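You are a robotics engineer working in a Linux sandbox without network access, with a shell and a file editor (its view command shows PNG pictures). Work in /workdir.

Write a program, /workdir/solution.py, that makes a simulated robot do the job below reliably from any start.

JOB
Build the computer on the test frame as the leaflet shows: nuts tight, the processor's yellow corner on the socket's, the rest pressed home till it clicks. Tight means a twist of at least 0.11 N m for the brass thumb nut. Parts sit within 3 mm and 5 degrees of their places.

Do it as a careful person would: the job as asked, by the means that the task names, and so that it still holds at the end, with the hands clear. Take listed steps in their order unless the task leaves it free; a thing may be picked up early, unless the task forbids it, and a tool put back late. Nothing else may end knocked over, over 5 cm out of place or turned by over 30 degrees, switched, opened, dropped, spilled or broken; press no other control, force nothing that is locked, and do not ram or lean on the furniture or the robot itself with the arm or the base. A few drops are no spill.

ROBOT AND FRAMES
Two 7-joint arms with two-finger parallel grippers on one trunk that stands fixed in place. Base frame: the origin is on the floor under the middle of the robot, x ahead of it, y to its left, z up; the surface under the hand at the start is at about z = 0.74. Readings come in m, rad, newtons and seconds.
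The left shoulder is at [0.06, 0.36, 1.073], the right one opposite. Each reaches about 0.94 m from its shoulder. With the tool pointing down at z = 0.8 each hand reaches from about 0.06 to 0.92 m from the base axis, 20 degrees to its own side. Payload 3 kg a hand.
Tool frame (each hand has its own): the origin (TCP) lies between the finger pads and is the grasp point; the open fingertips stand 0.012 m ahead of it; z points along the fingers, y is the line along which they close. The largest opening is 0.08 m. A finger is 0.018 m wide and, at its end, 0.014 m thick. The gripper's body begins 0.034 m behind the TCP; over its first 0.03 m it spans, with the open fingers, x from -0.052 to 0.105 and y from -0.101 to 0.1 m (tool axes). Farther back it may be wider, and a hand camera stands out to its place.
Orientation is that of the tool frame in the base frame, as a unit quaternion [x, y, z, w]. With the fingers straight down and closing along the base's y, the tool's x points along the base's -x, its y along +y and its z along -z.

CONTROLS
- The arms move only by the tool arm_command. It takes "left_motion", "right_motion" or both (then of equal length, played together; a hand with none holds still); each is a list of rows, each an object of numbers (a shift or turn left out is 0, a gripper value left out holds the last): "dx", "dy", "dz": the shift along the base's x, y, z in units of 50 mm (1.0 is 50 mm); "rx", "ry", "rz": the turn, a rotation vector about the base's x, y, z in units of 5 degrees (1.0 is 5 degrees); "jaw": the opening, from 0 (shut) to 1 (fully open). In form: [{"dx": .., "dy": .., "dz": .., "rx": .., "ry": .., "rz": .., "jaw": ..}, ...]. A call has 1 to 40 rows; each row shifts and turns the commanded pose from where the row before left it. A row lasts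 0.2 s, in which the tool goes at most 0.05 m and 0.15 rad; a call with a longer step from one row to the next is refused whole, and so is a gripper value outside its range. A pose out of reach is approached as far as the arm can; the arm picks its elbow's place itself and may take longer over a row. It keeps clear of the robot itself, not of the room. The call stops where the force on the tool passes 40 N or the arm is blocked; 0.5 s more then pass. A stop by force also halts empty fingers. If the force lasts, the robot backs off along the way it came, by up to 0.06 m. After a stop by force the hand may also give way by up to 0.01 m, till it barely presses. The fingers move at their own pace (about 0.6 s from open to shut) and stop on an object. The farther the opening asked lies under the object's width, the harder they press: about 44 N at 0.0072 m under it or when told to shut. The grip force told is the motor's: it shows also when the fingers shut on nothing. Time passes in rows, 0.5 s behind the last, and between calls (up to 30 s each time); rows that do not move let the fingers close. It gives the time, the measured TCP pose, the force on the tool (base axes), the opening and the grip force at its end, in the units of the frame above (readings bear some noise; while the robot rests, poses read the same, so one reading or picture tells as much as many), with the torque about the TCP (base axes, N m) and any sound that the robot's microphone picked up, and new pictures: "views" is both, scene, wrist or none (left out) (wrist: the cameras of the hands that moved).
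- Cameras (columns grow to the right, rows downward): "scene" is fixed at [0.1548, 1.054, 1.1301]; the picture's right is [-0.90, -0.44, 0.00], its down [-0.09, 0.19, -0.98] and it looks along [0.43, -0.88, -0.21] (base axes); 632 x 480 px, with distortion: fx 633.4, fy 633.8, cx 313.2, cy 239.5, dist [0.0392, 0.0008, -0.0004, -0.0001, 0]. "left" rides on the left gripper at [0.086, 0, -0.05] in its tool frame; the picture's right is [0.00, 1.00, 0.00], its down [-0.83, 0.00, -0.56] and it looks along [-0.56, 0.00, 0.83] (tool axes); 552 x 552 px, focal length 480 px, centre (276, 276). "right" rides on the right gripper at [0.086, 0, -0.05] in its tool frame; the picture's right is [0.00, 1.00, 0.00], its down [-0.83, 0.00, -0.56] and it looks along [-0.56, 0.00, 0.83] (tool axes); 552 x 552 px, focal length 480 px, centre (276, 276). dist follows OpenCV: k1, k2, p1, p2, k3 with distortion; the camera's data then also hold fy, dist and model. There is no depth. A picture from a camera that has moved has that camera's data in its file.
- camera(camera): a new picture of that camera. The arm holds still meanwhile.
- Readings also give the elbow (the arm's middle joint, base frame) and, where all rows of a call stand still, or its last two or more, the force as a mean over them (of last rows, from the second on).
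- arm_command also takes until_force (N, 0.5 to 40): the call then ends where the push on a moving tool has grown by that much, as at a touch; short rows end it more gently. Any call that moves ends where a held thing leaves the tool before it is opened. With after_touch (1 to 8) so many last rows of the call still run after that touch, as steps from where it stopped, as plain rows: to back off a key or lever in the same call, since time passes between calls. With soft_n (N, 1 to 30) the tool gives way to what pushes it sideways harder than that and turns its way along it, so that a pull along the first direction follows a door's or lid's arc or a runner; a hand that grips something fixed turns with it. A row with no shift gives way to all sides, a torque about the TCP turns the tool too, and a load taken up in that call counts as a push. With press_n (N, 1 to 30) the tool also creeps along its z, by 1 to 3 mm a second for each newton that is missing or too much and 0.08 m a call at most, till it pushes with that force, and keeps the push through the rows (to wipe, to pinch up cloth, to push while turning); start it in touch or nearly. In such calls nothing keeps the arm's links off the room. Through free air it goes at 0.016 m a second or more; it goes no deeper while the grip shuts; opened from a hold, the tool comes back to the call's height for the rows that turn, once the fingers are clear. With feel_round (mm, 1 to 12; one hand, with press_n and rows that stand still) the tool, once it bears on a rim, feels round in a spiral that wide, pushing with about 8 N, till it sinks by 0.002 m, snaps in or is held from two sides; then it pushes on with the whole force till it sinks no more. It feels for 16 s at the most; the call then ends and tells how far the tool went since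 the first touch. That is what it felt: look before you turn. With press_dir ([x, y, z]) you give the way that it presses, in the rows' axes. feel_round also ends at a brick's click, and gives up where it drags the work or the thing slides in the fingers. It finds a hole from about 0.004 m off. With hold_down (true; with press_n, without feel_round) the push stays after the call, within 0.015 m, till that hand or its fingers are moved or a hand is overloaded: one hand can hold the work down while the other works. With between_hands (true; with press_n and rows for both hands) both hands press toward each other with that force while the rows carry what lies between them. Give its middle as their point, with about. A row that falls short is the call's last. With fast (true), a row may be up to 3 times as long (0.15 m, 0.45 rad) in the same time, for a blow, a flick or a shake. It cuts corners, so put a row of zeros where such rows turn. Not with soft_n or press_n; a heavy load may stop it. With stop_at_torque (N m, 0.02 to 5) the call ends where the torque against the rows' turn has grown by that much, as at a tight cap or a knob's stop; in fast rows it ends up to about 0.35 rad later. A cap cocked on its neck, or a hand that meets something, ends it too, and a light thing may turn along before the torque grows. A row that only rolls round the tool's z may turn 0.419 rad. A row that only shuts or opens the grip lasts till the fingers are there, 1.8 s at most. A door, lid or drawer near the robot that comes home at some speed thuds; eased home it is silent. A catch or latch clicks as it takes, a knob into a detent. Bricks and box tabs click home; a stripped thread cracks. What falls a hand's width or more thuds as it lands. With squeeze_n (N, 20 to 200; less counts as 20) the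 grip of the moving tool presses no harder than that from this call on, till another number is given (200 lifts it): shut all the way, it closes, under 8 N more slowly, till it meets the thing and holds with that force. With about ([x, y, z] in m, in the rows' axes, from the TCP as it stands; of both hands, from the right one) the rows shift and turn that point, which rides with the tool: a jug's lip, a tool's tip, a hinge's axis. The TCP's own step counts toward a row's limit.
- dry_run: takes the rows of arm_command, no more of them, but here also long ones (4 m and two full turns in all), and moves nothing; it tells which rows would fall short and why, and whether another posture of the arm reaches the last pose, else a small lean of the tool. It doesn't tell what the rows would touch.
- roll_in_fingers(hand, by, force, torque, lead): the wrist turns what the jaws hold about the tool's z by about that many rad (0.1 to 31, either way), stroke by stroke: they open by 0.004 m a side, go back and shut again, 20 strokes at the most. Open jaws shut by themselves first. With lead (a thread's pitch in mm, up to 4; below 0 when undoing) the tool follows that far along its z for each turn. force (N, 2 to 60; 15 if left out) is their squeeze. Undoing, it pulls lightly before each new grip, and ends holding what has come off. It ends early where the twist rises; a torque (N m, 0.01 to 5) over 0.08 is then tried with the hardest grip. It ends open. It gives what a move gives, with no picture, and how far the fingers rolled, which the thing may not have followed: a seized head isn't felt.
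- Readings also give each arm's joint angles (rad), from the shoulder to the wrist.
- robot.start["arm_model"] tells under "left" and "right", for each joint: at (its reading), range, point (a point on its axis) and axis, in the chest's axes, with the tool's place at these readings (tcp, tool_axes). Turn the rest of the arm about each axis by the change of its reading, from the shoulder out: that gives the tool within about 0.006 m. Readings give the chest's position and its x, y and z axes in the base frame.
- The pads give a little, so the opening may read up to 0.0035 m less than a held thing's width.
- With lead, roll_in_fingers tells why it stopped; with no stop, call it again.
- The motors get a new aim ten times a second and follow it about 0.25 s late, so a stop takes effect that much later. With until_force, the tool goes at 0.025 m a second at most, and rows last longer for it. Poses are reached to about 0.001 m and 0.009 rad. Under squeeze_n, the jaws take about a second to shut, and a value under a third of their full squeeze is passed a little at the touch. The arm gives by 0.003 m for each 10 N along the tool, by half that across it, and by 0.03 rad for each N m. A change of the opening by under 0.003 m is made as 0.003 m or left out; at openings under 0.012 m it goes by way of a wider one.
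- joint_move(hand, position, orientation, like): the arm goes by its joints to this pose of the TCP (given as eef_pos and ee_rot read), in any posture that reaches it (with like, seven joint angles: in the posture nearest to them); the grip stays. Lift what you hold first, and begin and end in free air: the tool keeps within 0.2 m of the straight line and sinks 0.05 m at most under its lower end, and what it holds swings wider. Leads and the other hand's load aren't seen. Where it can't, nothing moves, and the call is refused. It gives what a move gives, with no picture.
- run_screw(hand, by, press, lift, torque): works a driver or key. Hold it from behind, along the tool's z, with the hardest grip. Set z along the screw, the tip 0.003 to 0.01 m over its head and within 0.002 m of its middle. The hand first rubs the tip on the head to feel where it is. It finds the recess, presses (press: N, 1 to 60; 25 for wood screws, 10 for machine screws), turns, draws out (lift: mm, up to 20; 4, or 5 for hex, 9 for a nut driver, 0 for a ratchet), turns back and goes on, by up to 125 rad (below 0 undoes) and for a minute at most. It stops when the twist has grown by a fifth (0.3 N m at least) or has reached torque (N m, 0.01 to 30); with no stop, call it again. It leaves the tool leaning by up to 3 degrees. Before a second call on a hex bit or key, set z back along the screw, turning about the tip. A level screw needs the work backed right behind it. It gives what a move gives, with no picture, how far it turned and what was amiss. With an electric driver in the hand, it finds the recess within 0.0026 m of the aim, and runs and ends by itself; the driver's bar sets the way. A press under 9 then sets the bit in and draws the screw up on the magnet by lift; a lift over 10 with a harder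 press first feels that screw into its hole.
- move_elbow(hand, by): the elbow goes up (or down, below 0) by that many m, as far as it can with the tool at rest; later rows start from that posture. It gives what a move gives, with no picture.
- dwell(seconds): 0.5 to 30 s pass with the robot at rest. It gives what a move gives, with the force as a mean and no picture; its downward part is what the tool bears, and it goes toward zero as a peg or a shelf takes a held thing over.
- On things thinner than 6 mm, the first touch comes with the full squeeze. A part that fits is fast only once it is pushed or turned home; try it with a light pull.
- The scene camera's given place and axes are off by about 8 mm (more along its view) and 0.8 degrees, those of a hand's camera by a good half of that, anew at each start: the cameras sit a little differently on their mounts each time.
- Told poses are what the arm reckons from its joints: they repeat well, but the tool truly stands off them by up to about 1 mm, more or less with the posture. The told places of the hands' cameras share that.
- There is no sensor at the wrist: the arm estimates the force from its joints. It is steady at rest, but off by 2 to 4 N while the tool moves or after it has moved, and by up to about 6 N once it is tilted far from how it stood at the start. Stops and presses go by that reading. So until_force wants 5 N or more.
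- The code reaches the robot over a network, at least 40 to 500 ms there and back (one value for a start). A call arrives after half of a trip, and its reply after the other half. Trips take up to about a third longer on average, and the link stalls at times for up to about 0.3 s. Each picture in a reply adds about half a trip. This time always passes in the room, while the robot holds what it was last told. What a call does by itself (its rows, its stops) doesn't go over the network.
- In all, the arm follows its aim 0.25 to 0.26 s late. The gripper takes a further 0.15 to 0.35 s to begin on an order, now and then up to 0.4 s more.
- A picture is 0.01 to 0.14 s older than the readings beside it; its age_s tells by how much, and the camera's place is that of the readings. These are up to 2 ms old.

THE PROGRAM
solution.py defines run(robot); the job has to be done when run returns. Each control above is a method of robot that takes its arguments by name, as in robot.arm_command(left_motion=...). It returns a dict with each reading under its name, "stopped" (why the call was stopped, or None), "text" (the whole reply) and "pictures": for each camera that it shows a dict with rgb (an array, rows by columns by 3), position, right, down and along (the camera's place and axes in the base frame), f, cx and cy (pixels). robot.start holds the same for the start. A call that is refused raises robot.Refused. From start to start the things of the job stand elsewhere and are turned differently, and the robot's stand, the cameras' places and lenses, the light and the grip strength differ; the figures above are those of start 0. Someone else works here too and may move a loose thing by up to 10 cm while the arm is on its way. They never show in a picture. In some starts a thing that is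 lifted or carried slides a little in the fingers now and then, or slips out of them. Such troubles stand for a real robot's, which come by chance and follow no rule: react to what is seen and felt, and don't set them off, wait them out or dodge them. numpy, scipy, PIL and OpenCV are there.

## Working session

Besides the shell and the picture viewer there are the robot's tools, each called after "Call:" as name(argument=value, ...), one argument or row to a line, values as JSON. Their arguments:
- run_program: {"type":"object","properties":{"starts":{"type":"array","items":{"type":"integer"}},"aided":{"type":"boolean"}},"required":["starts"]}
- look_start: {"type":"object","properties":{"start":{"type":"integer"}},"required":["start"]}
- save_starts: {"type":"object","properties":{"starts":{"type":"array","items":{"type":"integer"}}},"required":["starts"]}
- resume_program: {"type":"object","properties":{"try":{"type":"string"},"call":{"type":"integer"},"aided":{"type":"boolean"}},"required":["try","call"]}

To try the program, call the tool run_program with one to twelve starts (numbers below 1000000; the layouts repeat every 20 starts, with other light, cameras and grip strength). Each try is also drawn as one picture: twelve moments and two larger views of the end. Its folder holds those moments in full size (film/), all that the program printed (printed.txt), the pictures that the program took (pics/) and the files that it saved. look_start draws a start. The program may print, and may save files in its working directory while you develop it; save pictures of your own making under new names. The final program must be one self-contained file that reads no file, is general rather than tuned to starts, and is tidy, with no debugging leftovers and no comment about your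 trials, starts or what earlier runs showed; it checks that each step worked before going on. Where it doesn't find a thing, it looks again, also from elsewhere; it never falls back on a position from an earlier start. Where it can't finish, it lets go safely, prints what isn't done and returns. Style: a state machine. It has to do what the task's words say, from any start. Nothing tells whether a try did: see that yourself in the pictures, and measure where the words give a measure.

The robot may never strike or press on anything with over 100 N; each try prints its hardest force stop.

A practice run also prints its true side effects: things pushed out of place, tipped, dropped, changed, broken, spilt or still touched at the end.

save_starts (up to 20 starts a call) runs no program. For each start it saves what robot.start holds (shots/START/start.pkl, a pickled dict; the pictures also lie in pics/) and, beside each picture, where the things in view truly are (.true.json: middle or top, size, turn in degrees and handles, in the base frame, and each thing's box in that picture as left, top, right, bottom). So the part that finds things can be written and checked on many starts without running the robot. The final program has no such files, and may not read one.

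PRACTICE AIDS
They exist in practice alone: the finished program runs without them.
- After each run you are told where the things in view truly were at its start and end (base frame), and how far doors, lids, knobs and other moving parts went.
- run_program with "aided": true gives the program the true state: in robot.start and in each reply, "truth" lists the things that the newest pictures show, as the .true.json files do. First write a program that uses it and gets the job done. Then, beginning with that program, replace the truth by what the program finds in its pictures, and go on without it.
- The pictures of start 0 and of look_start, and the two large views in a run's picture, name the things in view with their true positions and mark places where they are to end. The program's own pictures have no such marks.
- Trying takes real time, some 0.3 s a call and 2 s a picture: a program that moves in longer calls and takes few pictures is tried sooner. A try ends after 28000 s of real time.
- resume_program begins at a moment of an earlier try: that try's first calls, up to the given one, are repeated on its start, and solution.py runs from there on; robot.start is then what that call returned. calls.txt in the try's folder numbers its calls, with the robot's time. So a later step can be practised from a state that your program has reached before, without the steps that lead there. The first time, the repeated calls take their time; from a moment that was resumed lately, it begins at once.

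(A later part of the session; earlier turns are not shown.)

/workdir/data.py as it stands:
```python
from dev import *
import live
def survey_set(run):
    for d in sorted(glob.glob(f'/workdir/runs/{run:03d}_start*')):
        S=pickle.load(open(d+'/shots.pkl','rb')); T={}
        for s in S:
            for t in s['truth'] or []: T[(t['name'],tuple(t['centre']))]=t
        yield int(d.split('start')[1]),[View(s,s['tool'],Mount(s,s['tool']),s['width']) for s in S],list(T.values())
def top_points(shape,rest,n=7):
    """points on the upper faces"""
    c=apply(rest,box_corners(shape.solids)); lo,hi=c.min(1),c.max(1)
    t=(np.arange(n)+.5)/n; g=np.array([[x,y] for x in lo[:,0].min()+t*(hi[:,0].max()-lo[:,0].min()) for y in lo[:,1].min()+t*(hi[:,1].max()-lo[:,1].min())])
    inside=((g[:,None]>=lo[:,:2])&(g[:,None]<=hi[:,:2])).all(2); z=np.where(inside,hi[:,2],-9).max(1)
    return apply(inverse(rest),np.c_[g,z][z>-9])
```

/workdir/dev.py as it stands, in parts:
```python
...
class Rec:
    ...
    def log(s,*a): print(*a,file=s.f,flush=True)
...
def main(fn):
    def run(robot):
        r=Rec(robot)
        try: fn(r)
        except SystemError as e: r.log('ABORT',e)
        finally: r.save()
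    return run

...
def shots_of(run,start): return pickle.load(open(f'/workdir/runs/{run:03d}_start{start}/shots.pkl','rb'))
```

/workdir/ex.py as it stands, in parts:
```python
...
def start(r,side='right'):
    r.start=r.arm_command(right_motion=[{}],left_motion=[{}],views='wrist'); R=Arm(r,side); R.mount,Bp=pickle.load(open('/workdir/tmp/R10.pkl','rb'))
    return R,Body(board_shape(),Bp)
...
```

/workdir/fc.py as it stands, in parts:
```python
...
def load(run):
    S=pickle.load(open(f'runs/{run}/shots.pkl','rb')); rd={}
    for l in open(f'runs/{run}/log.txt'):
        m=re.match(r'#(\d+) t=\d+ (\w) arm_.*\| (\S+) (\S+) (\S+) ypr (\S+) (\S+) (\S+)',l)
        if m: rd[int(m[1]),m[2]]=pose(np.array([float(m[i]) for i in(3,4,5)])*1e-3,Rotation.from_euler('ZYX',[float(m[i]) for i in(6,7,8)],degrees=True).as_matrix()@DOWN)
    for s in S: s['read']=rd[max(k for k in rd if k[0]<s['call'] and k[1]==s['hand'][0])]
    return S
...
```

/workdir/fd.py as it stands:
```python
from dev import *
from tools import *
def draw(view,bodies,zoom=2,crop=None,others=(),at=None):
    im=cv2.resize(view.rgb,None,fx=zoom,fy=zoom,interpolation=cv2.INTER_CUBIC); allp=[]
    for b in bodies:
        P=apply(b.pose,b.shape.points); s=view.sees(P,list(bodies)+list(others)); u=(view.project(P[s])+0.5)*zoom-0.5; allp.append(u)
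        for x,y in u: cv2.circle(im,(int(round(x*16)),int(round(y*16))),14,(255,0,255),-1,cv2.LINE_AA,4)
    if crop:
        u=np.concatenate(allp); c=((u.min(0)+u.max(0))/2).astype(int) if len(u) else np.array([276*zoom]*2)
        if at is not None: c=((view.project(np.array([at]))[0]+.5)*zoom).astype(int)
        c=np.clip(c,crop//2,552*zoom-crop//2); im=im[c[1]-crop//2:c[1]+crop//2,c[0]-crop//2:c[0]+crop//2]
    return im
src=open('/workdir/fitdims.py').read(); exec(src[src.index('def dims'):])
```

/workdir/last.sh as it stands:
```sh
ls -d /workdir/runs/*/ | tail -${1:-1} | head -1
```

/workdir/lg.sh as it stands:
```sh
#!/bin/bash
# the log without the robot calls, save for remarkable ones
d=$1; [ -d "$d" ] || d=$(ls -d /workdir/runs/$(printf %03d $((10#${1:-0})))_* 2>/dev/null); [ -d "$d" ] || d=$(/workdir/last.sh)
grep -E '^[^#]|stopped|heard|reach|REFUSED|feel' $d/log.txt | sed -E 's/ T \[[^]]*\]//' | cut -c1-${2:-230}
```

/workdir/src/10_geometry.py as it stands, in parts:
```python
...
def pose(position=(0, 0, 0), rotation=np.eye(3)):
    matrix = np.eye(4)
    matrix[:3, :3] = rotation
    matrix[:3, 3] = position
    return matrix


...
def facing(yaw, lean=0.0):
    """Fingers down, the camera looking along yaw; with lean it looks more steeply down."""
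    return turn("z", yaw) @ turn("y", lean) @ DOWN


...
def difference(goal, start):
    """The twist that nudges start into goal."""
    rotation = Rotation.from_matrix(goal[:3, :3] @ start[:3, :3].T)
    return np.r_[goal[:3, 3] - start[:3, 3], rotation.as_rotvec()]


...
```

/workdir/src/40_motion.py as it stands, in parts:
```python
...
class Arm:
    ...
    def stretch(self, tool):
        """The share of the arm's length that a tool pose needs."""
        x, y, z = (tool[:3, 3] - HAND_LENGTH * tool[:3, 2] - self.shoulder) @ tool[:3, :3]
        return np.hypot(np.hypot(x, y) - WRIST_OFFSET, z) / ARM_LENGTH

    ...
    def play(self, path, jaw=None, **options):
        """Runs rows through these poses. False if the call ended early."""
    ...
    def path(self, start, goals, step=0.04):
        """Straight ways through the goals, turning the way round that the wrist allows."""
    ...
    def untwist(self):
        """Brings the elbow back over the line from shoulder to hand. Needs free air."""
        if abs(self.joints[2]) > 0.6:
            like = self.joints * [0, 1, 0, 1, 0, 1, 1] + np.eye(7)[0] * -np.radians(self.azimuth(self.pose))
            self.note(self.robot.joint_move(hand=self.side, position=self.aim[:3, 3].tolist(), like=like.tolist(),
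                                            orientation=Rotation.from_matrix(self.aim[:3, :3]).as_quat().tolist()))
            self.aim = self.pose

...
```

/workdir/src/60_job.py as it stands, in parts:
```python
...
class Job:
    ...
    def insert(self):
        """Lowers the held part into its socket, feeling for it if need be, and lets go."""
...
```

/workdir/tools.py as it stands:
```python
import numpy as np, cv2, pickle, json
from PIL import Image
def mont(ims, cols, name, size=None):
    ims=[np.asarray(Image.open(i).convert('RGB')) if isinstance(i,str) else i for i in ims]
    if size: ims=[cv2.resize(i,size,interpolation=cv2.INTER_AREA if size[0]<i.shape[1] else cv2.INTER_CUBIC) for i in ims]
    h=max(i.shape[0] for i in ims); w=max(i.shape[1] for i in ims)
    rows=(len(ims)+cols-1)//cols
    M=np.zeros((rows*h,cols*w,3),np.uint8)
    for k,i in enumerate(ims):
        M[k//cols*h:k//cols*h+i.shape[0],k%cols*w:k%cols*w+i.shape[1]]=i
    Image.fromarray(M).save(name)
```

View /workdir/tmp/a.png

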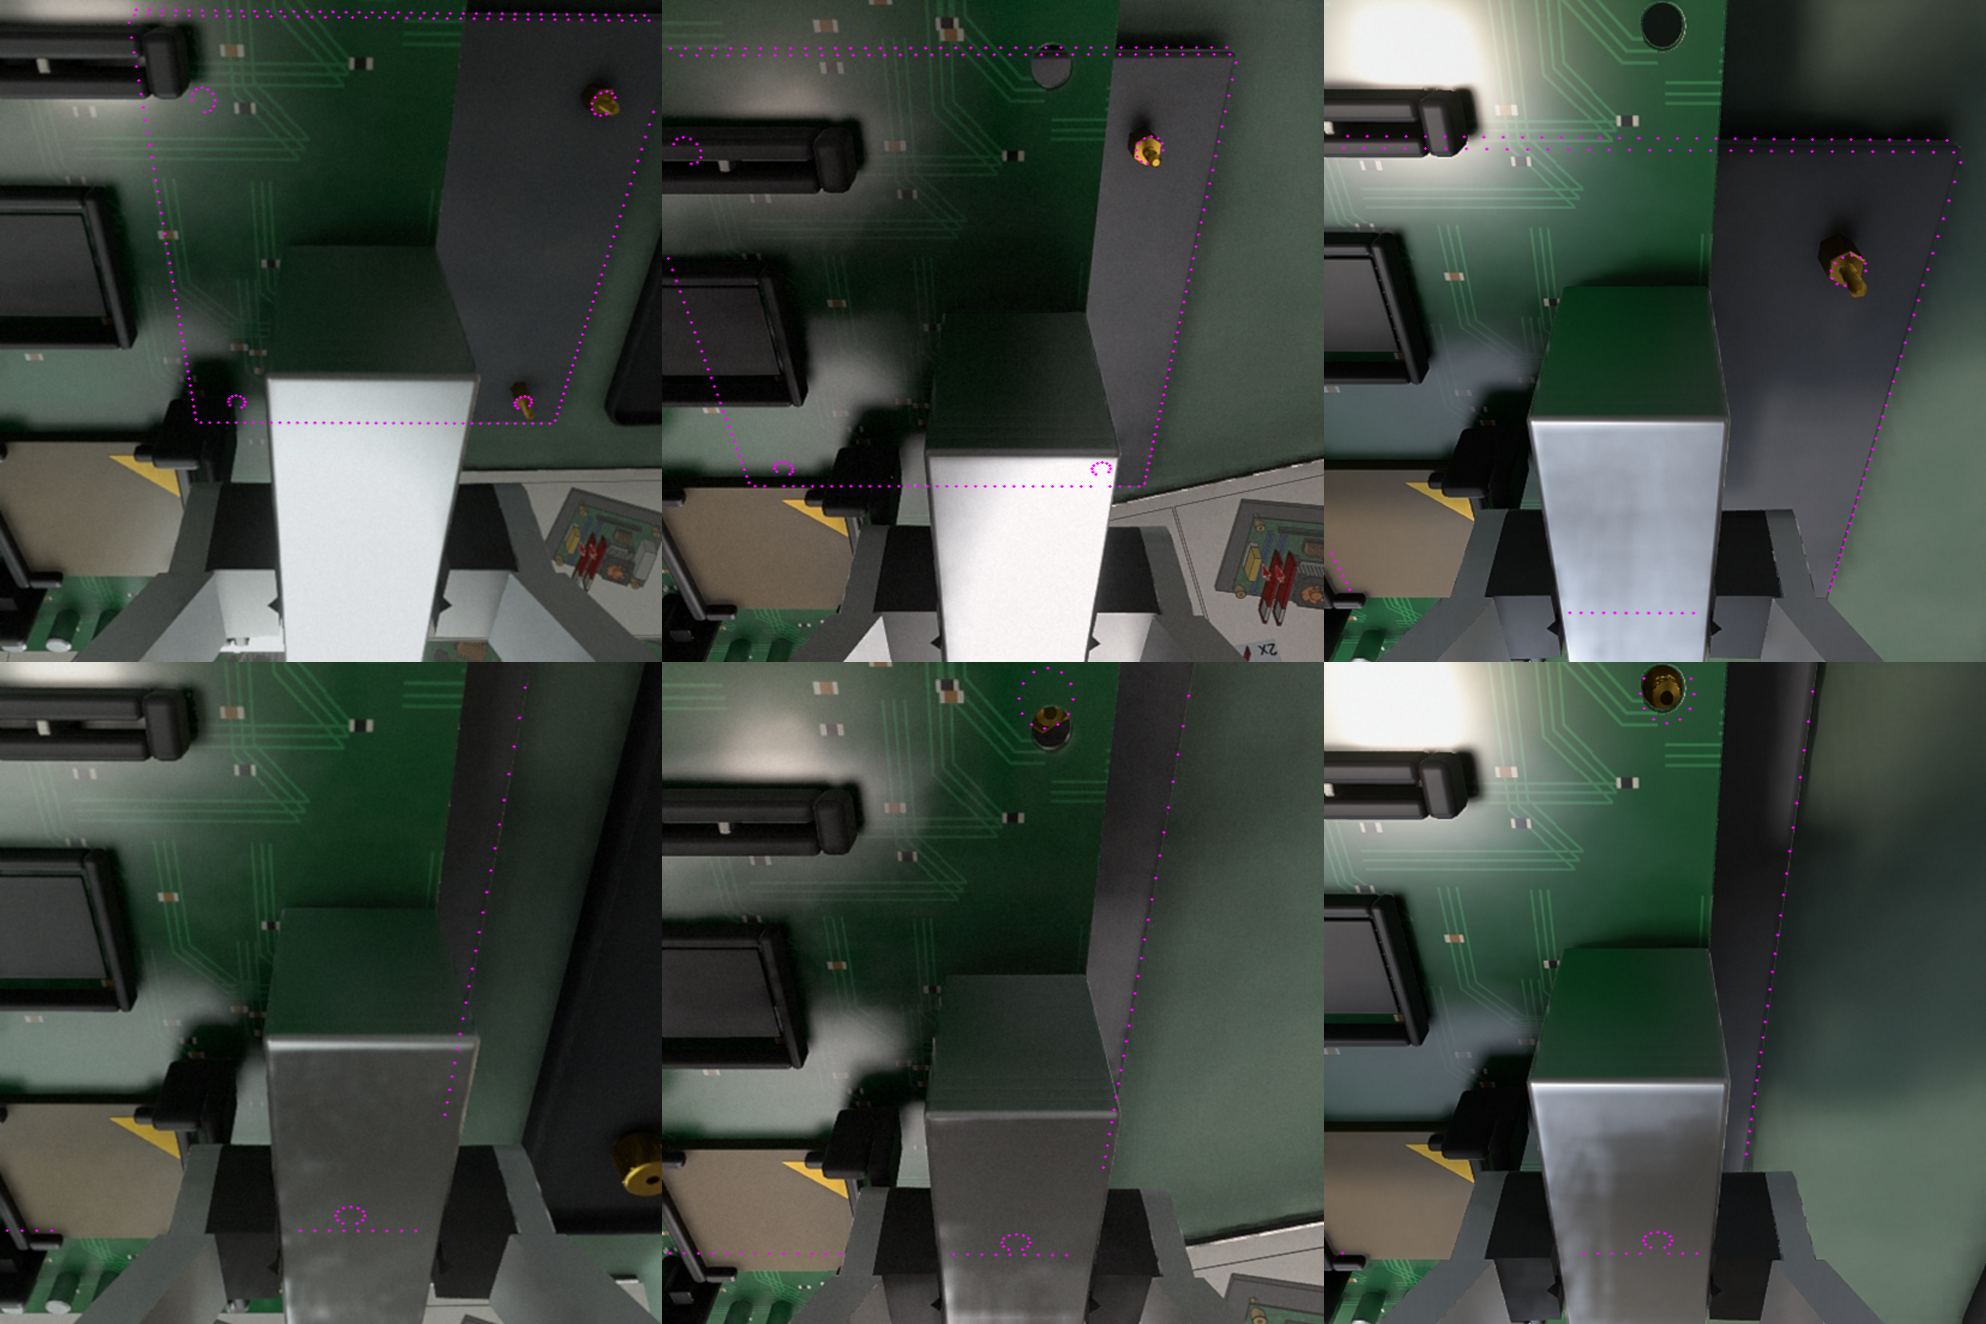

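```bash
cd /workdir && grep -E "^#(4[6-9]|5[0-3]|6[5-9]|7[0-9]|8[0-2]) " runs/027_start20/log.txt | cut -c1-200; echo; grep -E "^#(5[3-9]|6[0-9]|7[0-9]|8[0-1]) " runs/027_start30/log.txt | cut -c1-200; echo; grep -E "^#(18[6-9]|19[0-9]|20[0-7]) " runs/027_start24/log.txt | cut -c1-400
```

```text
#46 t=109 l arm_ motion=9 | 620.0 304.8 829.3 ypr 1.9 0.3 0.1 F [0.3, 0.9, -0.3] T [-0.09, 0.03, 0.05] w 36.5/0
#47 shot 17 left pick:mainboard
#48 t=111 l arm_ motion=2 | 620.7 306.0 819.2 ypr 2.1 0.3 0.1 F [0.0, 0.3, 0.5] T [0.04, 0.01, 0.1] w 36.5/0
#49 t=114 l arm_ motion=8 _force=7 | 620.6 305.8 784.2 ypr 1.9 0.3 0.1 F [-0.6, 0.0, 0.7] T [0.06, -0.07, 0.07] w 36.5/0
#50 t=115 l arm_ motion=1 | 620.7 305.9 784.2 ypr 1.9 0.2 0.1 F [-0.5, 0.8, 3.7] T [0.06, 0.36, 0.07] w 24.0/33
#51 shot 18 left pick:mainboard
#52 t=117 l arm_ motion=6 | 620.5 306.1 803.8 ypr 2.1 0.3 0.3 F [-0.3, 0.4, -3.7] T [0.21, -0.09, -0.09] w 24.0/33
#53 t=119 l arm_ motion=17 | 620.1 306.1 922.9 ypr 1.9 0.2 0.1 F [0.0, 0.4, -0.8] T [-0.05, -0.05, -0.05] w 0.0/26 stopped in row 4 (left hand): the held thing left the tool; the commanded pose is now
#65 shot 22 left pick:mainboard
#66 t=155 l arm_ motion=2 | 620.4 329.5 818.8 ypr 3.3 0.3 -0.1 F [-0.2, 0.6, 1.0] T [0.03, -0.11, 0.01] w 36.5/0
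#67 t=156 l arm_ motion=2 | 620.8 328.9 818.8 ypr 3.3 0.3 0.0 F [0.0, 0.8, 0.7] T [0.01, -0.04, -0.03] w 36.5/0
#68 t=158 l arm_ motion=8 _force=7 | 621.4 329.0 784.6 ypr 3.3 0.3 -0.1 F [0.4, 0.4, 0.5] T [-0.07, 0.07, 0.02] w 36.5/0
#69 t=159 l arm_ motion=1 | 621.3 329.1 784.6 ypr 3.3 0.3 0.0 F [0.6, 0.7, 0.5] T [0.02, -0.11, 0.06] w 24.0/33
#70 shot 23 left pick:mainboard
#71 t=162 l arm_ motion=6 | 621.1 328.8 804.4 ypr 3.3 0.3 0.2 F [0.8, -0.6, -3.6] T [0.17, 0.13, -0.15] w 24.0/34
#72 t=167 l arm_ motion=18 | 640.1 -31.1 944.6 ypr 0.2 0.1 0.1 F [0.0, 0.2, -2.6] T [0.16, 0.04, -0.1] w 24.0/33
#73 shot 24 left insert:mainboard
#74 t=170 l arm_ motion=10 | 690.2 67.3 836.1 ypr 0.6 0.1 0.3 F [1.2, 0.0, -2.0] T [0.14, 0.1, 0.02] w 24.0/33
#75 t=172 l arm_ motion=5 _force=7 | 691.2 67.2 818.5 ypr 0.6 0.2 0.3 F [1.3, -0.1, -2.3] T [0.18, 0.06, 0.04] w 24.0/33
#76 shot 25 left insert:mainboard
#77 t=175 l arm_ motion=6 | 691.1 67.3 858.3 ypr 0.7 0.2 0.3 F [1.4, -0.2, -3.4] T [0.18, 0.1, -0.08] w 24.0/33
#78 t=179 l arm_ motion=19 | 499.6 423.4 989.7 ypr 0.3 0.0 0.0 F [-0.3, 0.7, -2.6] T [0.05, 0.04, -0.03] w 24.0/34
#79 t=181 r arm_ motion=3 | 499.8 -433.6 1029.8 ypr -0.1 -0.1 -0.1 F [-0.9, -0.1, -1.9] T [0.13, -0.21, 0.08] w 79.9/0
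#80 t=185 r arm_ motion=17 | 710.7 -42.4 1030.1 ypr -60.1 33.9 -0.2 F [-0.9, -2.8, -0.4] T [0.29, -0.23, -0.19] w 79.9/0
#81 shot 26 right recover:mainboard
#82 t=194 l arm_ motion=30 | 690.9 119.5 1078.4 ypr 0.1 0.0 -1.7 F [0.2, -0.9, -1.4] T [0.01, 0.05, 0.11] w 0.0/23 heard: thud stopped in row 24 (left hand): the held thing left the tool; the commande

#53 shot 18 left pick:mainboard
#54 t=137 l arm_ motion=2 | 398.5 353.1 818.8 ypr 9.1 0.2 0.2 F [-0.9, 1.0, 0.0] T [0.05, -0.19, 0.06] w 35.7/0
#55 t=140 l arm_ motion=8 _force=7 | 398.4 353.9 784.0 ypr 9.1 0.2 0.2 F [-1.2, 0.1, 0.2] T [-0.01, -0.15, 0.22] w 35.7/0
#56 t=141 l arm_ motion=1 | 398.2 354.0 784.1 ypr 9.1 0.3 0.3 F [-1.1, 0.3, -0.3] T [-0.04, -0.24, 0.16] w 23.8/43
#57 shot 19 left pick:mainboard
#58 t=146 l arm_ motion=6 | 398.7 353.6 804.3 ypr 9.1 0.2 0.1 F [-0.2, 0.1, -3.1] T [0.19, 0.05, -0.1] w 23.8/43
#59 t=150 l arm_ motion=16 | 367.2 -5.7 843.3 ypr 4.2 0.2 0.2 F [0.0, -0.6, -3.2] T [0.31, -0.07, 0.02] w 23.8/43
#60 shot 20 left insert:mainboard
#61 t=154 l arm_ motion=7 | 421.5 47.5 835.8 ypr 4.2 0.2 0.2 F [-1.5, 0.4, -2.9] T [0.09, -0.14, 0.02] w 23.8/43
#62 t=156 l arm_ motion=5 _force=7 | 421.5 46.9 818.0 ypr 4.2 0.2 0.2 F [-0.9, -0.2, -3.0] T [0.12, -0.09, 0.04] w 23.8/43
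#63 shot 21 left insert:mainboard
#64 t=159 l arm_ motion=6 | 421.7 46.9 858.1 ypr 4.2 0.1 0.2 F [-0.9, -0.5, -2.7] T [0.02, -0.2, -0.13] w 23.8/43
#65 t=163 l arm_ motion=17 | 426.3 403.9 989.9 ypr 0.2 -0.1 0.5 F [0.0, -0.6, -1.5] T [0.2, -0.01, -0.08] w 23.8/43
#66 t=165 r arm_ motion=3 | 419.1 -454.0 1030.1 ypr -0.1 0.0 0.0 F [1.0, 0.3, 1.0] T [-0.01, 0.15, 0.02] w 80.1/0
#67 t=169 r arm_ motion=16 | 468.0 -25.4 1030.0 ypr 0.2 33.9 0.2 F [1.0, -0.9, -0.7] T [-0.11, 0.21, -0.07] w 80.1/0
#68 shot 22 right recover:mainboard
#69 t=176 l arm_ motion=16 | 361.2 95.3 845.0 ypr 4.6 0.3 0.4 F [-0.9, 0.9, -3.7] T [0.08, -0.09, 0.1] w 23.8/43
#70 shot 23 left insert:mainboard
#71 t=182 l arm_ motion=16 | 421.0 406.7 990.0 ypr -0.1 0.0 0.1 F [0.8, -1.0, -2.5] T [0.28, -0.1, -0.17] w 23.8/43
#72 t=183 r arm_ motion=2 | 468.0 -25.3 1031.1 ypr 0.2 33.9 0.2 F [-0.5, -1.0, -1.5] T [-0.02, 0.16, -0.13] w 80.1/0
#73 t=185 r arm_ motion=6 | 462.8 -24.2 1030.6 ypr 0.2 33.9 0.2 F [0.3, -1.4, -1.1] T [0.23, 0.09, -0.07] w 80.1/0
#74 shot 24 right recover:mainboard
#75 t=195 l arm_ motion=27 | 363.4 92.6 852.8 ypr 4.7 0.0 -0.2 F [2.2, 2.6, 25.2] T [0.03, 0.21, 0.26] w 23.8/43
#76 shot 25 left insert:mainboard
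#77 t=207 l arm_ motion=27 | 419.3 405.5 990.6 ypr 0.3 0.1 0.1 F [-1.1, -0.7, -3.6] T [0.07, -0.18, -0.04] w 24.8/42
#78 t=208 r arm_ motion=2 | 462.1 -23.8 1030.2 ypr 0.0 34.1 0.0 F [-0.2, -0.5, -0.2] T [-0.01, 0.14, -0.11] w 80.1/0
#79 t=210 r arm_ motion=6 | 462.1 -23.8 1030.2 ypr 0.0 34.1 0.0 F [-0.2, -0.8, 0.0] T [0.04, 0.15, -0.12] w 80.1/0
#80 shot 26 right recover:mainboard
#81 t=219 l arm_ motion=27 | 362.0 94.2 1174.1 ypr 4.5 0.1 0.2 F [-1.0, -0.2, 1.1] T [-0.05, -0.03, 0.17] w 0.0/33 heard: thud stopped in row 18 (left hand): the held thing left the tool; the commande

#186 t=464 r arm_ motion=8 _force=7 | 313.8 -443.9 762.8 ypr 88.1 0.1 0.2 F [0.0, 0.6, 1.2] T [-0.08, 0.07, 0.22] w 49.7/0
#187 t=466 r arm_ motion=1 | 313.8 -443.8 762.9 ypr 88.1 0.1 0.2 F [0.1, 0.6, 1.3] T [-0.08, 0.08, 0.22] w 36.4/37
#188 shot 62 right pick:processor
#189 t=469 r arm_ motion=6 | 313.7 -443.8 782.8 ypr 88.1 0.2 0.3 F [-0.2, -0.5, -2.1] T [0.0, 0.05, -0.2] w 36.4/37
#190 t=473 r arm_ motion=14 | 385.8 -138.3 829.0 ypr 93.2 -0.0 0.5 F [-0.3, 0.6, -0.5] T [-0.13, -0.02, 0.06] w 36.4/37
#191 shot 63 right insert:processor
#192 t=477 r arm_ motion=6 | 385.8 -138.9 811.5 ypr 93.2 -0.0 0.5 F [0.0, 1.3, 0.6] T [-0.24, 0.07, 0.19] w 36.4/37
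#193 t=478 r arm_ motion=5 _force=7 | 386.1 -138.0 793.5 ypr 93.2 -0.0 0.5 F [0.3, 0.5, 1.1] T [-0.04, 0.18, 0.08] w 36.4/37
#194 shot 64 right insert:processor
#195 t=481 r arm_ motion=2 | 385.7 -138.1 786.3 ypr 93.2 -0.0 0.5 F [-1.8, -1.6, 1.0] T [0.2, -0.14, 0.22] w 36.4/37
#196 t=482 r arm_ motion=2 | 385.6 -138.1 786.3 ypr 93.2 -0.0 0.5 F [-1.8, -1.6, 1.1] T [0.19, -0.14, 0.21] w 36.4/37
#197 t=483 r arm_ motion=2 | 386.7 -137.7 786.3 ypr 93.2 -0.0 0.5 F [-0.6, -0.2, 0.9] T [-0.01, 0.0, 0.16] w 36.4/37
#198 t=484 r arm_ motion=2 | 387.0 -138.7 786.1 ypr 93.2 -0.0 0.5 F [0.0, 1.2, -0.9] T [-0.14, 0.13, 0.15] w 36.4/37
#199 t=485 r arm_ motion=2 | 385.9 -138.0 785.8 ypr 93.2 -0.0 0.5 F [0.4, 0.9, 1.0] T [-0.05, 0.11, 0.17] w 36.4/37
#200 t=486 r arm_ motion=2 | 385.9 -138.8 787.0 ypr 93.2 -0.0 0.5 F [0.3, -0.1, -0.2] T [0.05, 0.15, 0.13] w 36.4/37
#201 t=488 r arm_ motion=2 | 386.7 -138.6 787.1 ypr 93.2 -0.0 0.5 F [0.6, 0.0, 0.0] T [0.01, 0.19, 0.15] w 36.4/37
#202 t=489 r arm_ motion=2 | 386.6 -138.6 786.0 ypr 93.2 -0.0 0.5 F [-0.9, -0.2, -1.1] T [0.05, 0.06, 0.21] w 36.4/36
#203 t=490 r arm_ motion=2 | 386.5 -138.6 785.9 ypr 93.2 -0.0 0.5 F [-1.0, -0.2, -1.1] T [0.05, 0.05, 0.21] w 36.4/37
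#204 t=493 r arm_ motion=12 ress_n=5 ss_dir=[0, 0, -1] | 386.5 -137.8 781.2 ypr 93.2 0.1 0.4 F [-0.7, 0.1, 3.4] T [-0.03, 0.04, 0.22] w 36.4/37
#205 t=510 r arm_ motion=3 ress_n=8 ss_dir=[0, 0, -1] _round=4 | 386.6 -137.0 781.6 ypr 92.8 0.2 0.3 F [-4.3, 1.3, 7.7] T [0.01, -0.1, 0.15] w 36.4/38 the right tool went since the first touch: [0.0, 0.0007, 0.0]
#206 t=512 r arm_ motion=6 | 386.8 -137.3 819.0 ypr 92.8 0.2 0.3 F [0.6, 0.8, -1.1] T [-0.09, 0.23, -0.03] w 36.4/37
#207 t=514 r arm_ motion=26 | 389.0 -138.8 1051.7 ypr 85.6 3.1 0.5 F [0.4, 1.0, -0.6] T [-0.21, 0.09, -0.03] w 22.9/0 heard: thud stopped in row 9 (right hand): the held thing left the tool; the commanded pose is now the measured one
```

View /workdir/runs/027_start30/film.png

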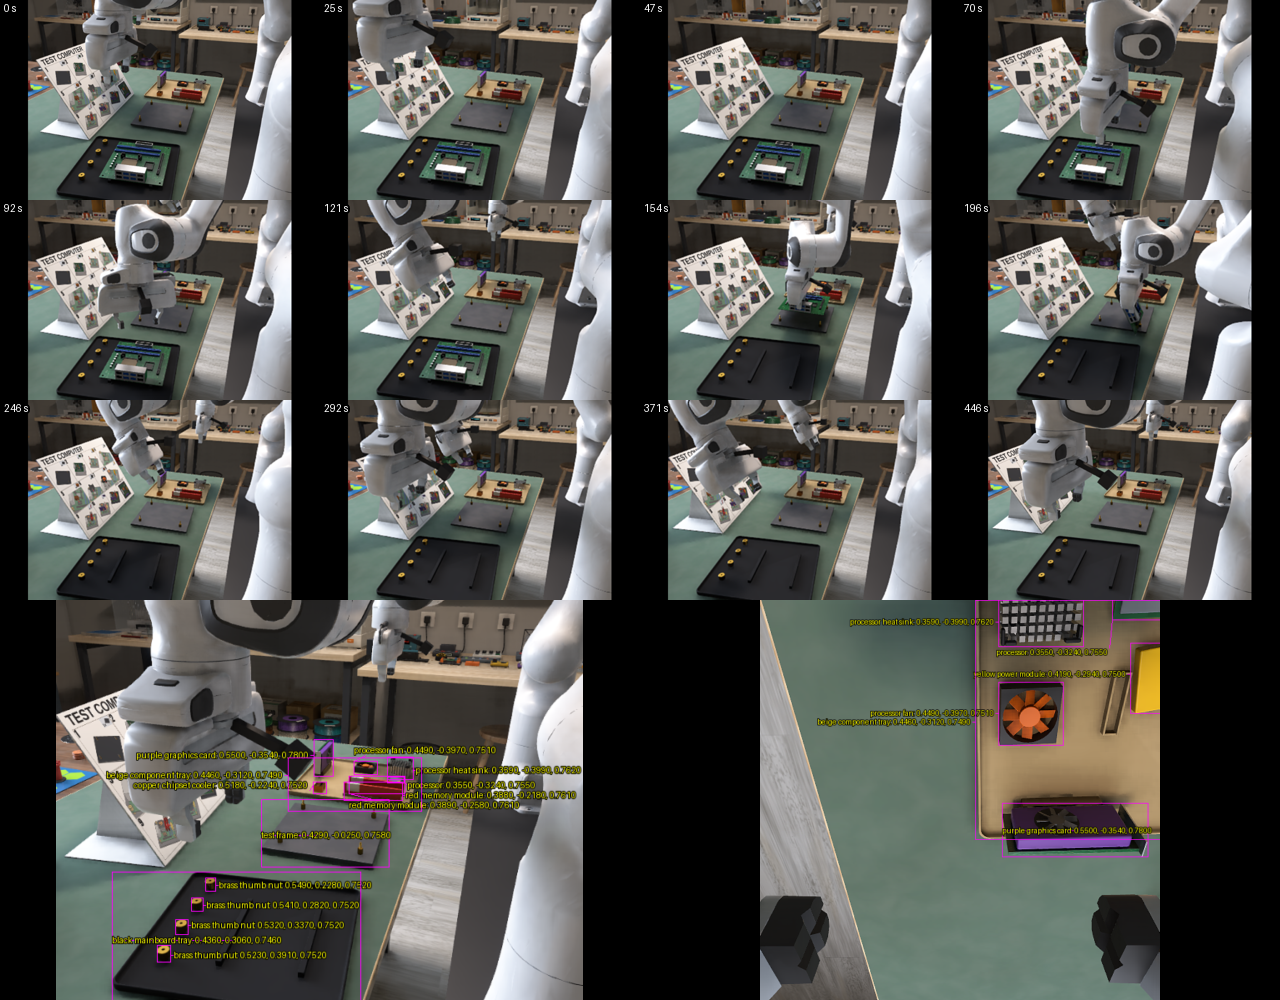

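```bash
cd /workdir && cat > tmp/a.py <<'E'
import sys; sys.path.insert(0,'/workdir')
from data import *
from fd import draw,mont
S=shots_of(27,30)
ims=[S[i]['rgb'] for i in (19,21,23,25)]
S=shots_of(27,24); ims+=[S[i]['rgb'] for i in (62,64,65,66)]
mont(ims,4,'tmp/a.png',(480,480))
E
python3 tmp/a.py; ls runs/027_start30/film; ./lg.sh runs/027_start24 170 | grep -v settled | tail -40 | head -30
```

```text
00_0s.png
01_25s.png
02_47s.png
03_70s.png
04_92s.png
05_121s.png
06_154s.png
07_196s.png
08_246s.png
09_292s.png
10_371s.png
11_446s.png
== recover:processor try 4 real 481 call 205
#207 t=514 r arm_ motion=26 | 389.0 -138.8 1051.7 ypr 85.6 3.1 0.5 F [0.4, 1.0, -0.6] w 22.9/0 heard: thud stopped in row 9 (right hand): the held thing left the tool; th
!! TROUBLE recover the right hand was stopped on its way
== recover:processor try 5 real 485 call 207
== find:processor try 5 real 485 call 207
    detect processor [] 1.0s
    detect processor [('424.74 -63.63 752.80 / 92.06 -0.00 0.00', 0.26)] 1.4s
    detect processor [] 0.7s
    detect processor [] 0.8s
    detect processor [] 1.1s
    detect processor [] 1.1s
    detect processor [] 0.8s
    detect processor [] 1.1s
    detect processor [] 1.1s
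    detect processor [] 2.4s
    detect processor [] 0.9s
    detect processor [] 1.7s
    detect processor [] 1.2s
    detect processor [] 0.9s
!! TROUBLE find the processor is not to be found
== recover:processor try 6 real 561 call 245
== find:processor try 6 real 561 call 245
    detect processor [] 0.9s
    detect processor [] 1.3s
    detect processor [] 0.8s
    detect processor [] 0.6s
    detect processor [] 1.2s
    detect processor [] 1.2s
    detect processor [] 0.9s
    detect processor [] 1.2s
```

View /workdir/tmp/a.png

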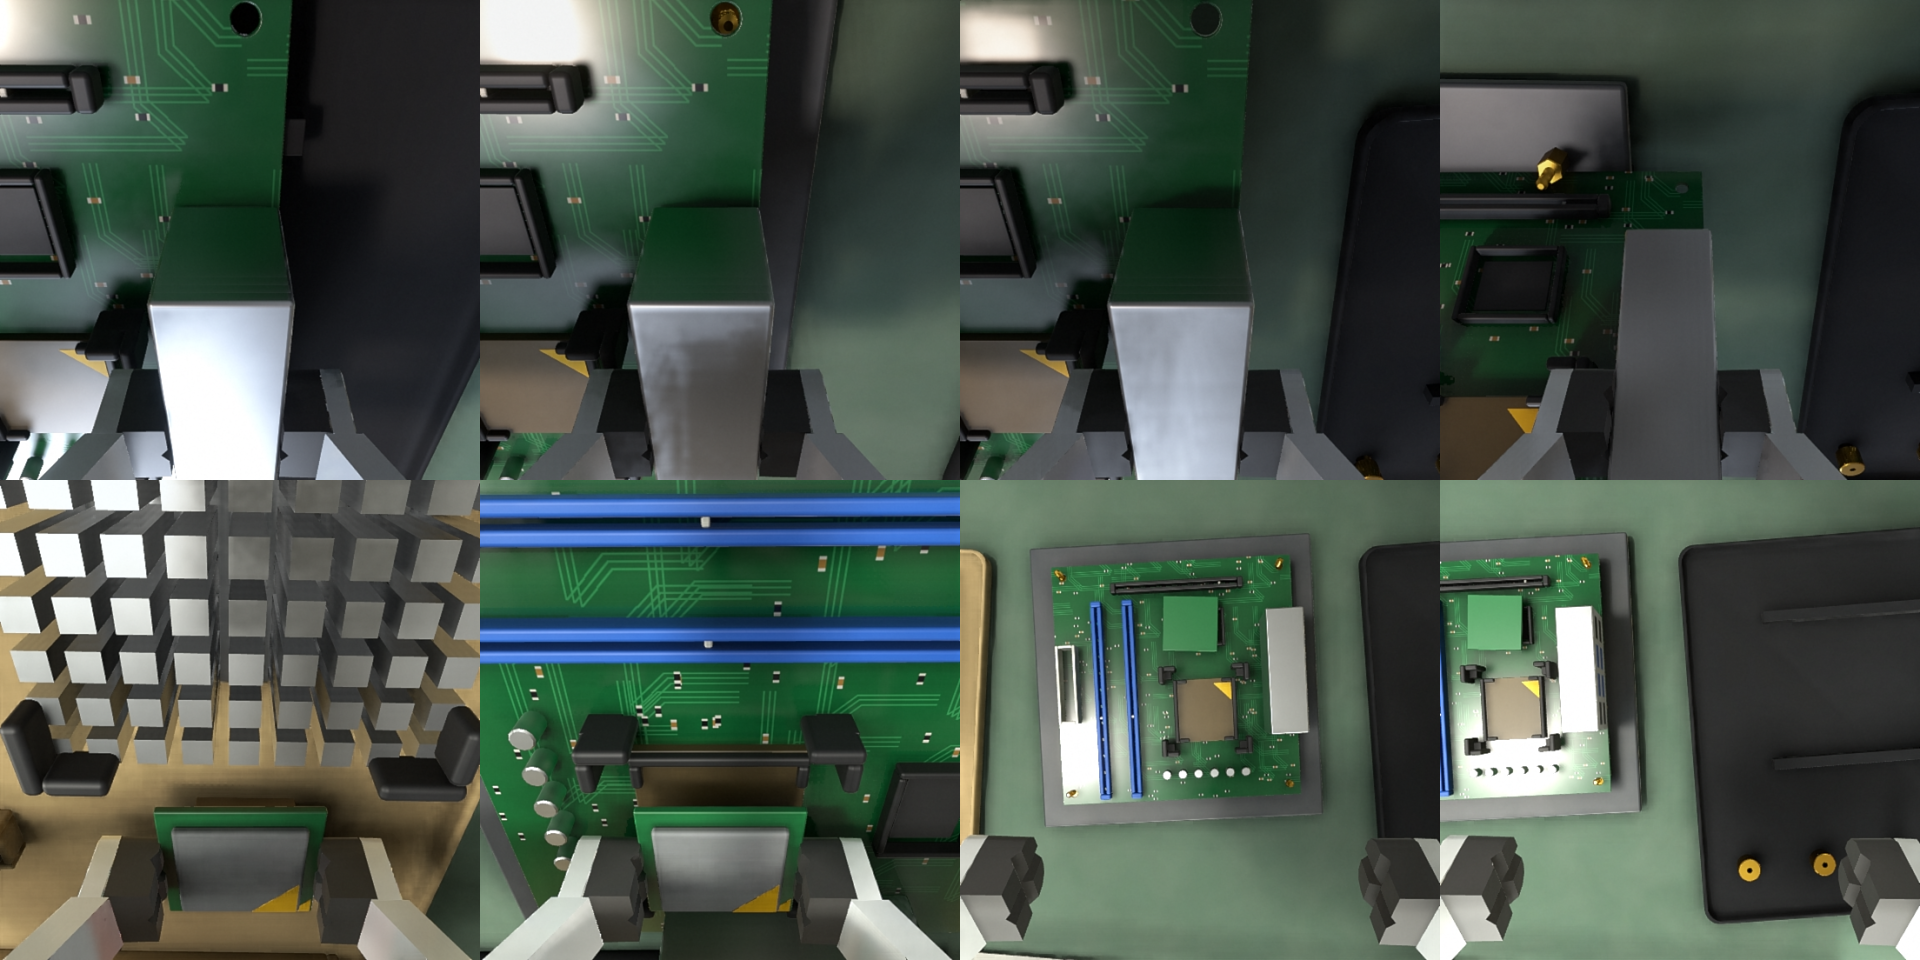

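```bash
cd /workdir && python3 - <<'E'
import pickle,numpy as np
np.set_printoptions(precision=4,suppress=True)
s=pickle.load(open('shots/4/start.pkl','rb'))
for k,v in s['arm_model']['right'].items(): print(k,np.array(v).round(4).tolist())
print(s['chest position'])
E
grep -E "^#(165|166|171|176|18[0-5]) " runs/027_start24/log.txt | cut -c1-700; sed -n '160,168p' runs/027_start24/calls.txt | cut -c1-300; grep -h "out of reach" runs/0*/log.txt | cut -c1-420 | sed -E 's/F \[.*w / /' | tail -20
```

```text
at [-0.0281, -0.6952, -0.0166, 2.6622, -0.0112, 1.1767, -0.0365]
range [[-2.8623, 2.8623], [-1.7279, 1.7279], [-2.8623, 2.8623], [0.1047, 3.0369], [-2.8623, 2.8623], [-0.576, 3.1241], [-3.6477, 2.0769]]
point [[0.06, -0.36, 0.0], [0.06, -0.36, 0.0], [-0.1423, -0.3543, 0.2427], [-0.079, -0.3575, 0.2955], [0.3068, -0.3725, 0.2234], [0.3068, -0.3725, 0.2234], [0.3945, -0.3757, 0.1162]]
axis [[0.0, 0.0, 1.0], [0.0282, 0.9996, 0.0], [-0.6403, 0.0181, 0.7679], [0.0409, 0.9991, 0.0107], [0.9219, -0.0337, -0.3859], [0.0367, 0.9993, 0.0004], [-0.0021, 0.0005, -1.0]]
#165 shot 56 right find:processor
#166 t=403 r arm_ motion=24 | 316.4 -393.7 880.3 ypr 87.9 -0.0 -0.2 F [0.2, -0.1, 1.0] T [-0.09, 0.05, 0.09] w 49.7/0 right hand out of reach, approached as far as the arm can: row 22 (row 22: joint 2, 4 at its end (1 is at the shoulder); short by 0.012 m and 0.0 rad)
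#171 t=421 r arm_ motion=24 | 313.7 -393.2 897.7 ypr 88.1 -0.2 0.2 F [0.8, 1.5, 0.2] T [-0.19, 0.19, 0.04] w 49.7/0 right hand out of reach, approached as far as the arm can: row 22 (row 22: joint 2, 4 at its end (1 is at the shoulder); short by 0.03 m and 0.0 rad)
#176 t=438 r arm_ motion=24 | 316.3 -393.9 880.6 ypr 88.1 0.0 0.0 F [-1.2, 0.6, 1.0] T [-0.09, 0.03, 0.0] w 49.7/0 right hand out of reach, approached as far as the arm can: row 22 (row 22: joint 2, 4 at its end (1 is at the shoulder); short by 0.012 m and 0.0 rad)
#180 shot 59 right find:processor
#181 t=456 r arm_ motion=24 | 313.7 -393.3 833.6 ypr 87.5 0.0 0.3 F [0.8, 1.1, 0.8] T [-0.16, 0.2, 0.21] w 49.7/0
#182 shot 60 right pick:processor
#183 t=460 r arm_ motion=7 | 311.5 -442.9 810.1 ypr 87.5 0.0 0.2 F [-0.1, 0.1, 1.1] T [-0.03, 0.14, 0.11] w 49.7/0
#184 shot 61 right pick:processor
#185 t=462 r arm_ motion=2 | 313.7 -443.8 797.7 ypr 88.1 0.2 0.3 F [-0.5, 2.0, 1.8] T [-0.22, -0.01, 0.29] w 49.7/0
160 379.0 s arm_command
161 380.0 s arm_command
162 382.5 s arm_command
163 389.9 s arm_command
164 394.6 s joint_move
165 395.5 s arm_command
166 403.2 s arm_command
167 404.9 s arm_command
168 410.4 s arm_command
#14 t=1206 r arm_ motion=10 | 616.4 -54.7 1073.0 ypr -0.2 26.6 -0.1  8: joint 1 at its end (1 is at the shoulder); short by 0.035 m and 0.07 rad)
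#16 t=1208 r arm_ motion=5 | 586.4 -31.3 1109.9 ypr 0.0 14.9 0.1  2: the arm would meet the other arm; short by 0.008 m and 0.035 rad)
#18 t=1209 r arm_ motion=6 | 586.5 -31.4 1109.8 ypr 0.0 15.1 0.1  1: the arm would meet the other arm; short by 0.034 m and 0.122 rad)
#20 t=1211 r arm_ motion=7 | 552.9 60.2 1117.6 ypr -9.4 3.4 -0.1  3: joint 1 at its end (1 is at the shoulder); short by 0.009 m and 0.017 rad)
#291 t=662 r arm_ motion=34 | 313.6 -398.9 940.3 ypr -178.1 0.1 -0.1  31: the arm would meet the robot's body; short by 0.007 m and 0.0 rad)
#166 t=403 r arm_ motion=24 | 316.4 -393.7 880.3 ypr 87.9 -0.0 -0.2  22: joint 2, 4 at its end (1 is at the shoulder); short by 0.012 m and 0.0 rad)
#171 t=421 r arm_ motion=24 | 313.7 -393.2 897.7 ypr 88.1 -0.2 0.2  22: joint 2, 4 at its end (1 is at the shoulder); short by 0.03 m and 0.0 rad)
#176 t=438 r arm_ motion=24 | 316.3 -393.9 880.6 ypr 88.1 0.0 0.0  22: joint 2, 4 at its end (1 is at the shoulder); short by 0.012 m and 0.0 rad)Traceback (most recent call last):
  File "<stdin>", line 4, in <module>
numpy._core._exceptions._UFuncOutputCastingError: Cannot cast ufunc 'multiply' output from dtype('float64') to dtype('bool') with casting rule 'same_kind'
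```

```bash
cd /workdir && grep -h " dry " runs/0*/log.txt | head -5 | cut -c1-250; cat truth.py | head -23; python3 - <<'E'
import json,glob,numpy as np
for s in range(20):
    T={}
    for f in glob.glob(f'shots/{s}/pics/*.true.json'):
        d=json.load(open(f)); d=d if isinstance(d,list) else d.get('things',d)
        for t in d: T[(t['name'],tuple(t.get('centre',t.get('middle'))))]=t
    r=sorted((round(float(np.hypot(c[0]-.06,abs(c[1])-.36)),3),n.split()[-1],c[:2]) for (n,c) in T if 'tray' not in n)[:3]
    print(s,r)
E
```

```text
#10 dry right hand would fall short: row 3, 4 (row 3: the arm is stretched; short by 0.087 m and 0.0 rad; another posture of the arm reaches the last pose)
#11 dry every row is in reach
from tools import *
import sys
def load(i):
    T=[]
    for c in ['scene','left','right']:
        for t in json.load(open(f'shots/{i}/pics/000_{c}.true.json'))['things']:
            if not any(u['name']==t['name'] and u['centre']==t['centre'] for u in T): T.append(t)
    return T
if __name__=='__main__':
  for i in range(20):
    T=load(i)
    tr=[t for t in T if t['name'].startswith('beige')]
    bt=[t for t in T if t['name'].startswith('black')]
    print('--',i,[(t['name'][:5],t['centre'][:2],t['yaw']) for t in tr+bt], set(k for t in T for k in t)-{'name','centre','size','yaw','tilt','foot_top_z','box'})
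    s=''
    for t in T:
        ref=bt if t['name'] in('mainboard','brass thumb nut') else tr
        if 'tray' in t['name'] or 'frame' in t['name'] or not ref: continue
        a=np.radians(ref[0]['yaw']); R=np.array([[np.cos(a),np.sin(a)],[-np.sin(a),np.cos(a)]])
        p=R@(np.array(t['centre'][:2])-ref[0]['centre'][:2])
        s+=f"{t['name'].split()[-1][:4]}({p[0]*1e3:.0f},{p[1]*1e3:.0f},{(t['yaw']-ref[0]['yaw']+180)%360-180:.0f},t{t['tilt']}) "
    print(s)
    print([t for t in T if 'yellow' in t['name']])
0 [(0.486, 'sink', (0.546, -0.38)), (0.491, 'processor', (0.548, -0.305)), (0.539, 'module', (0.586, -0.241))]
1 [(0.31, 'module', (0.369, -0.386)), (0.311, 'processor', (0.341, -0.494)), (0.319, 'module', (0.372, -0.426))]
2 [(0.432, 'sink', (0.492, -0.35)), (0.449, 'processor', (0.501, -0.275)), (0.496, 'mainboard', (0.554, 0.315))]
3 [(0.326, 'processor', (0.386, -0.349)), (0.332, 'sink', (0.386, -0.424)), (0.372, 'module', (0.424, -0.285))]
4 [(0.267, 'processor', (0.313, -0.445)), (0.293, 'module', (0.352, -0.381)), (0.295, 'module', (0.354, -0.341))]
5 [(0.322, 'sink', (0.356, -0.487)), (0.334, 'module', (0.394, -0.347)), (0.338, 'module', (0.394, -0.307))]
6 [(0.271, 'processor', (0.303, -0.481)), (0.284, 'module', (0.343, -0.377)), (0.288, 'module', (0.342, -0.417))]
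7 [(0.296, 'sink', (0.355, -0.38)), (0.299, 'processor', (0.354, -0.305)), (0.351, 'module', (0.39, -0.24))]
8 [(0.256, 'processor', (0.289, -0.475)), (0.276, 'module', (0.336, -0.374)), (0.277, 'module', (0.332, -0.414))]
9 [(0.305, 'sink', (0.364, -0.382)), (0.307, 'processor', (0.362, -0.307)), (0.334, 'mainboard', (0.39, 0.306))]
10 [(0.297, 'processor', (0.355, -0.324)), (0.302, 'sink', (0.359, -0.399)), (0.344, 'module', (0.389, -0.258))]
11 [(0.329, 'processor', (0.388, -0.33)), (0.339, 'sink', (0.396, -0.405)), (0.371, 'module', (0.418, -0.262))]
12 [(0.29, 'processor', (0.349, -0.331)), (0.297, 'sink', (0.353, -0.406)), (0.336, 'module', (0.382, -0.264))]
13 [(0.265, 'processor', (0.303, -0.465)), (0.281, 'module', (0.341, -0.361)), (0.283, 'module', (0.34, -0.401))]
14 [(0.253, 'processor', (0.309, -0.404)), (0.279, 'sink', (0.312, -0.479)), (0.285, 'module', (0.344, -0.339))]
15 [(0.3, 'processor', (0.352, -0.428)), (0.321, 'sink', (0.347, -0.503)), (0.333, 'module', (0.393, -0.366))]
16 [(0.493, 'processor', (0.55, -0.306)), (0.495, 'sink', (0.555, -0.38)), (0.537, 'module', (0.583, -0.239))]
17 [(0.341, 'processor', (0.397, -0.305)), (0.341, 'sink', (0.4, -0.38)), (0.39, 'module', (0.431, -0.239))]
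18 [(0.267, 'processor', (0.311, -0.45)), (0.291, 'module', (0.35, -0.387)), (0.291, 'module', (0.351, -0.347))]
19 [(0.293, 'processor', (0.339, -0.448)), (0.311, 'module', (0.37, -0.341)), (0.313, 'module', (0.372, -0.381))]
```

```bash
cd /workdir && cat > solution.py <<'E'
import sys; sys.path.insert(0,'/workdir')
from dev import *
def rows(arm,path):
    out=[]; a=arm.aim
    for p in path:
        t=difference(p,a); out.append(dict(zip(("dx","dy","dz","rx","ry","rz"),np.r_[t[:3]/.05,np.degrees(t[3:])/5].tolist()))); a=p
    return out
def fn(r):
    a=Arm(r,'right')
    def go(x,y,z,yaw,step=.04,dry=True):
        g=pose([x,y,z],facing(yaw)); p=a.path(a.aim,[g],step)
        if dry and len(p)<=40: r.dry_run(right_motion=rows(a,p))
        ok=a.play(p); r.log('   ',ok,'goal',x,y,z,yaw,'stretch %.3f'%a.stretch(g),'q',a.joints.round(2).tolist(),re.findall(r'right_elbow.*',a.text))
    for yaw in (90,-90,0):
        go(.42,-.40,.98,yaw); a.untwist(); go(.42,-.40,.87,yaw)
        for x in (.36,.33,.31,.29,.27): go(x,-.40,.87,yaw,.01)
        go(.42,-.40,.87,yaw); go(.42,-.40,1.03,yaw); a.untwist()
        go(.31,-.40,1.03,yaw); go(.31,-.40,.83,yaw); go(.31,-.40,.83,yaw,.01); go(.31,-.4,.87,yaw); go(.31,-.15,.87,yaw); go(.42,-.15,.98,yaw)
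run=main(fn)
E
```

```text
(no output)
```

Call:
run_program(
  starts=[34],
)

```text
start 34: the program ran to its end; ended at 89 s after 95 calls; force stops 0; side effects: none; picture: runs/028_start34/film.png
truly, at the start (base frame, m): test frame middle [0.391, -0.12, 0.758], turned 172.0 degrees; mainboard middle [0.329, 0.149, 0.77], turned -137.0 degrees; processor middle [0.309, -0.404, 0.755], turned -89.0 degrees; brass thumb nut middle [0.487, 0.266, 0.752], turned -87.0 degrees; brass thumb nut middle [0.49, 0.212, 0.752], turned -87.0 degrees; brass thumb nut middle [0.493, 0.157, 0.752], turned -87.0 degrees; brass thumb nut middle [0.497, 0.102, 0.752], turned -87.0 degrees; processor heat sink middle [0.312, -0.479, 0.762], turned -89.0 degrees; processor fan middle [0.402, -0.478, 0.751], turned -89.0 degrees; copper chipset cooler middle [0.474, -0.306, 0.752], turned -89.0 degrees; yellow power module middle [0.395, -0.403, 0.761], turned -89.0 degrees; red memory module middle [0.343, -0.299, 0.761], turned -89.0 degrees; red memory module middle [0.344, -0.339, 0.761], turned -89.0 degrees; purple graphics card middle [0.504, -0.436, 0.78], turned -89.0 degrees; black mainboard tray middle [0.391, 0.191, 0.746], turned -87.0 degrees; computer leaflet middle [0.672, -0.1, 0.873], turned -91.0 degrees
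truly, at the end (base frame, m): test frame middle [0.391, -0.12, 0.758], turned 172.0 degrees; mainboard middle [0.329, 0.149, 0.77], turned -137.0 degrees; processor middle [0.309, -0.404, 0.755], turned -89.0 degrees; brass thumb nut middle [0.487, 0.266, 0.752], turned -87.0 degrees; brass thumb nut middle [0.49, 0.212, 0.752], turned -87.0 degrees; brass thumb nut middle [0.493, 0.157, 0.752], turned -87.0 degrees; brass thumb nut middle [0.497, 0.102, 0.752], turned -87.0 degrees; processor heat sink middle [0.312, -0.479, 0.762], turned -89.0 degrees; processor fan middle [0.402, -0.478, 0.751], turned -89.0 degrees; copper chipset cooler middle [0.474, -0.306, 0.752], turned -89.0 degrees; yellow power module middle [0.395, -0.403, 0.761], turned -89.0 degrees; red memory module middle [0.343, -0.299, 0.761], turned -89.0 degrees; red memory module middle [0.344, -0.339, 0.761], turned -89.0 degrees; purple graphics card middle [0.504, -0.436, 0.78], turned -89.0 degrees; black mainboard tray middle [0.391, 0.191, 0.746], turned -87.0 degrees; computer leaflet middle [0.672, -0.1, 0.873], turned -91.0 degrees
```

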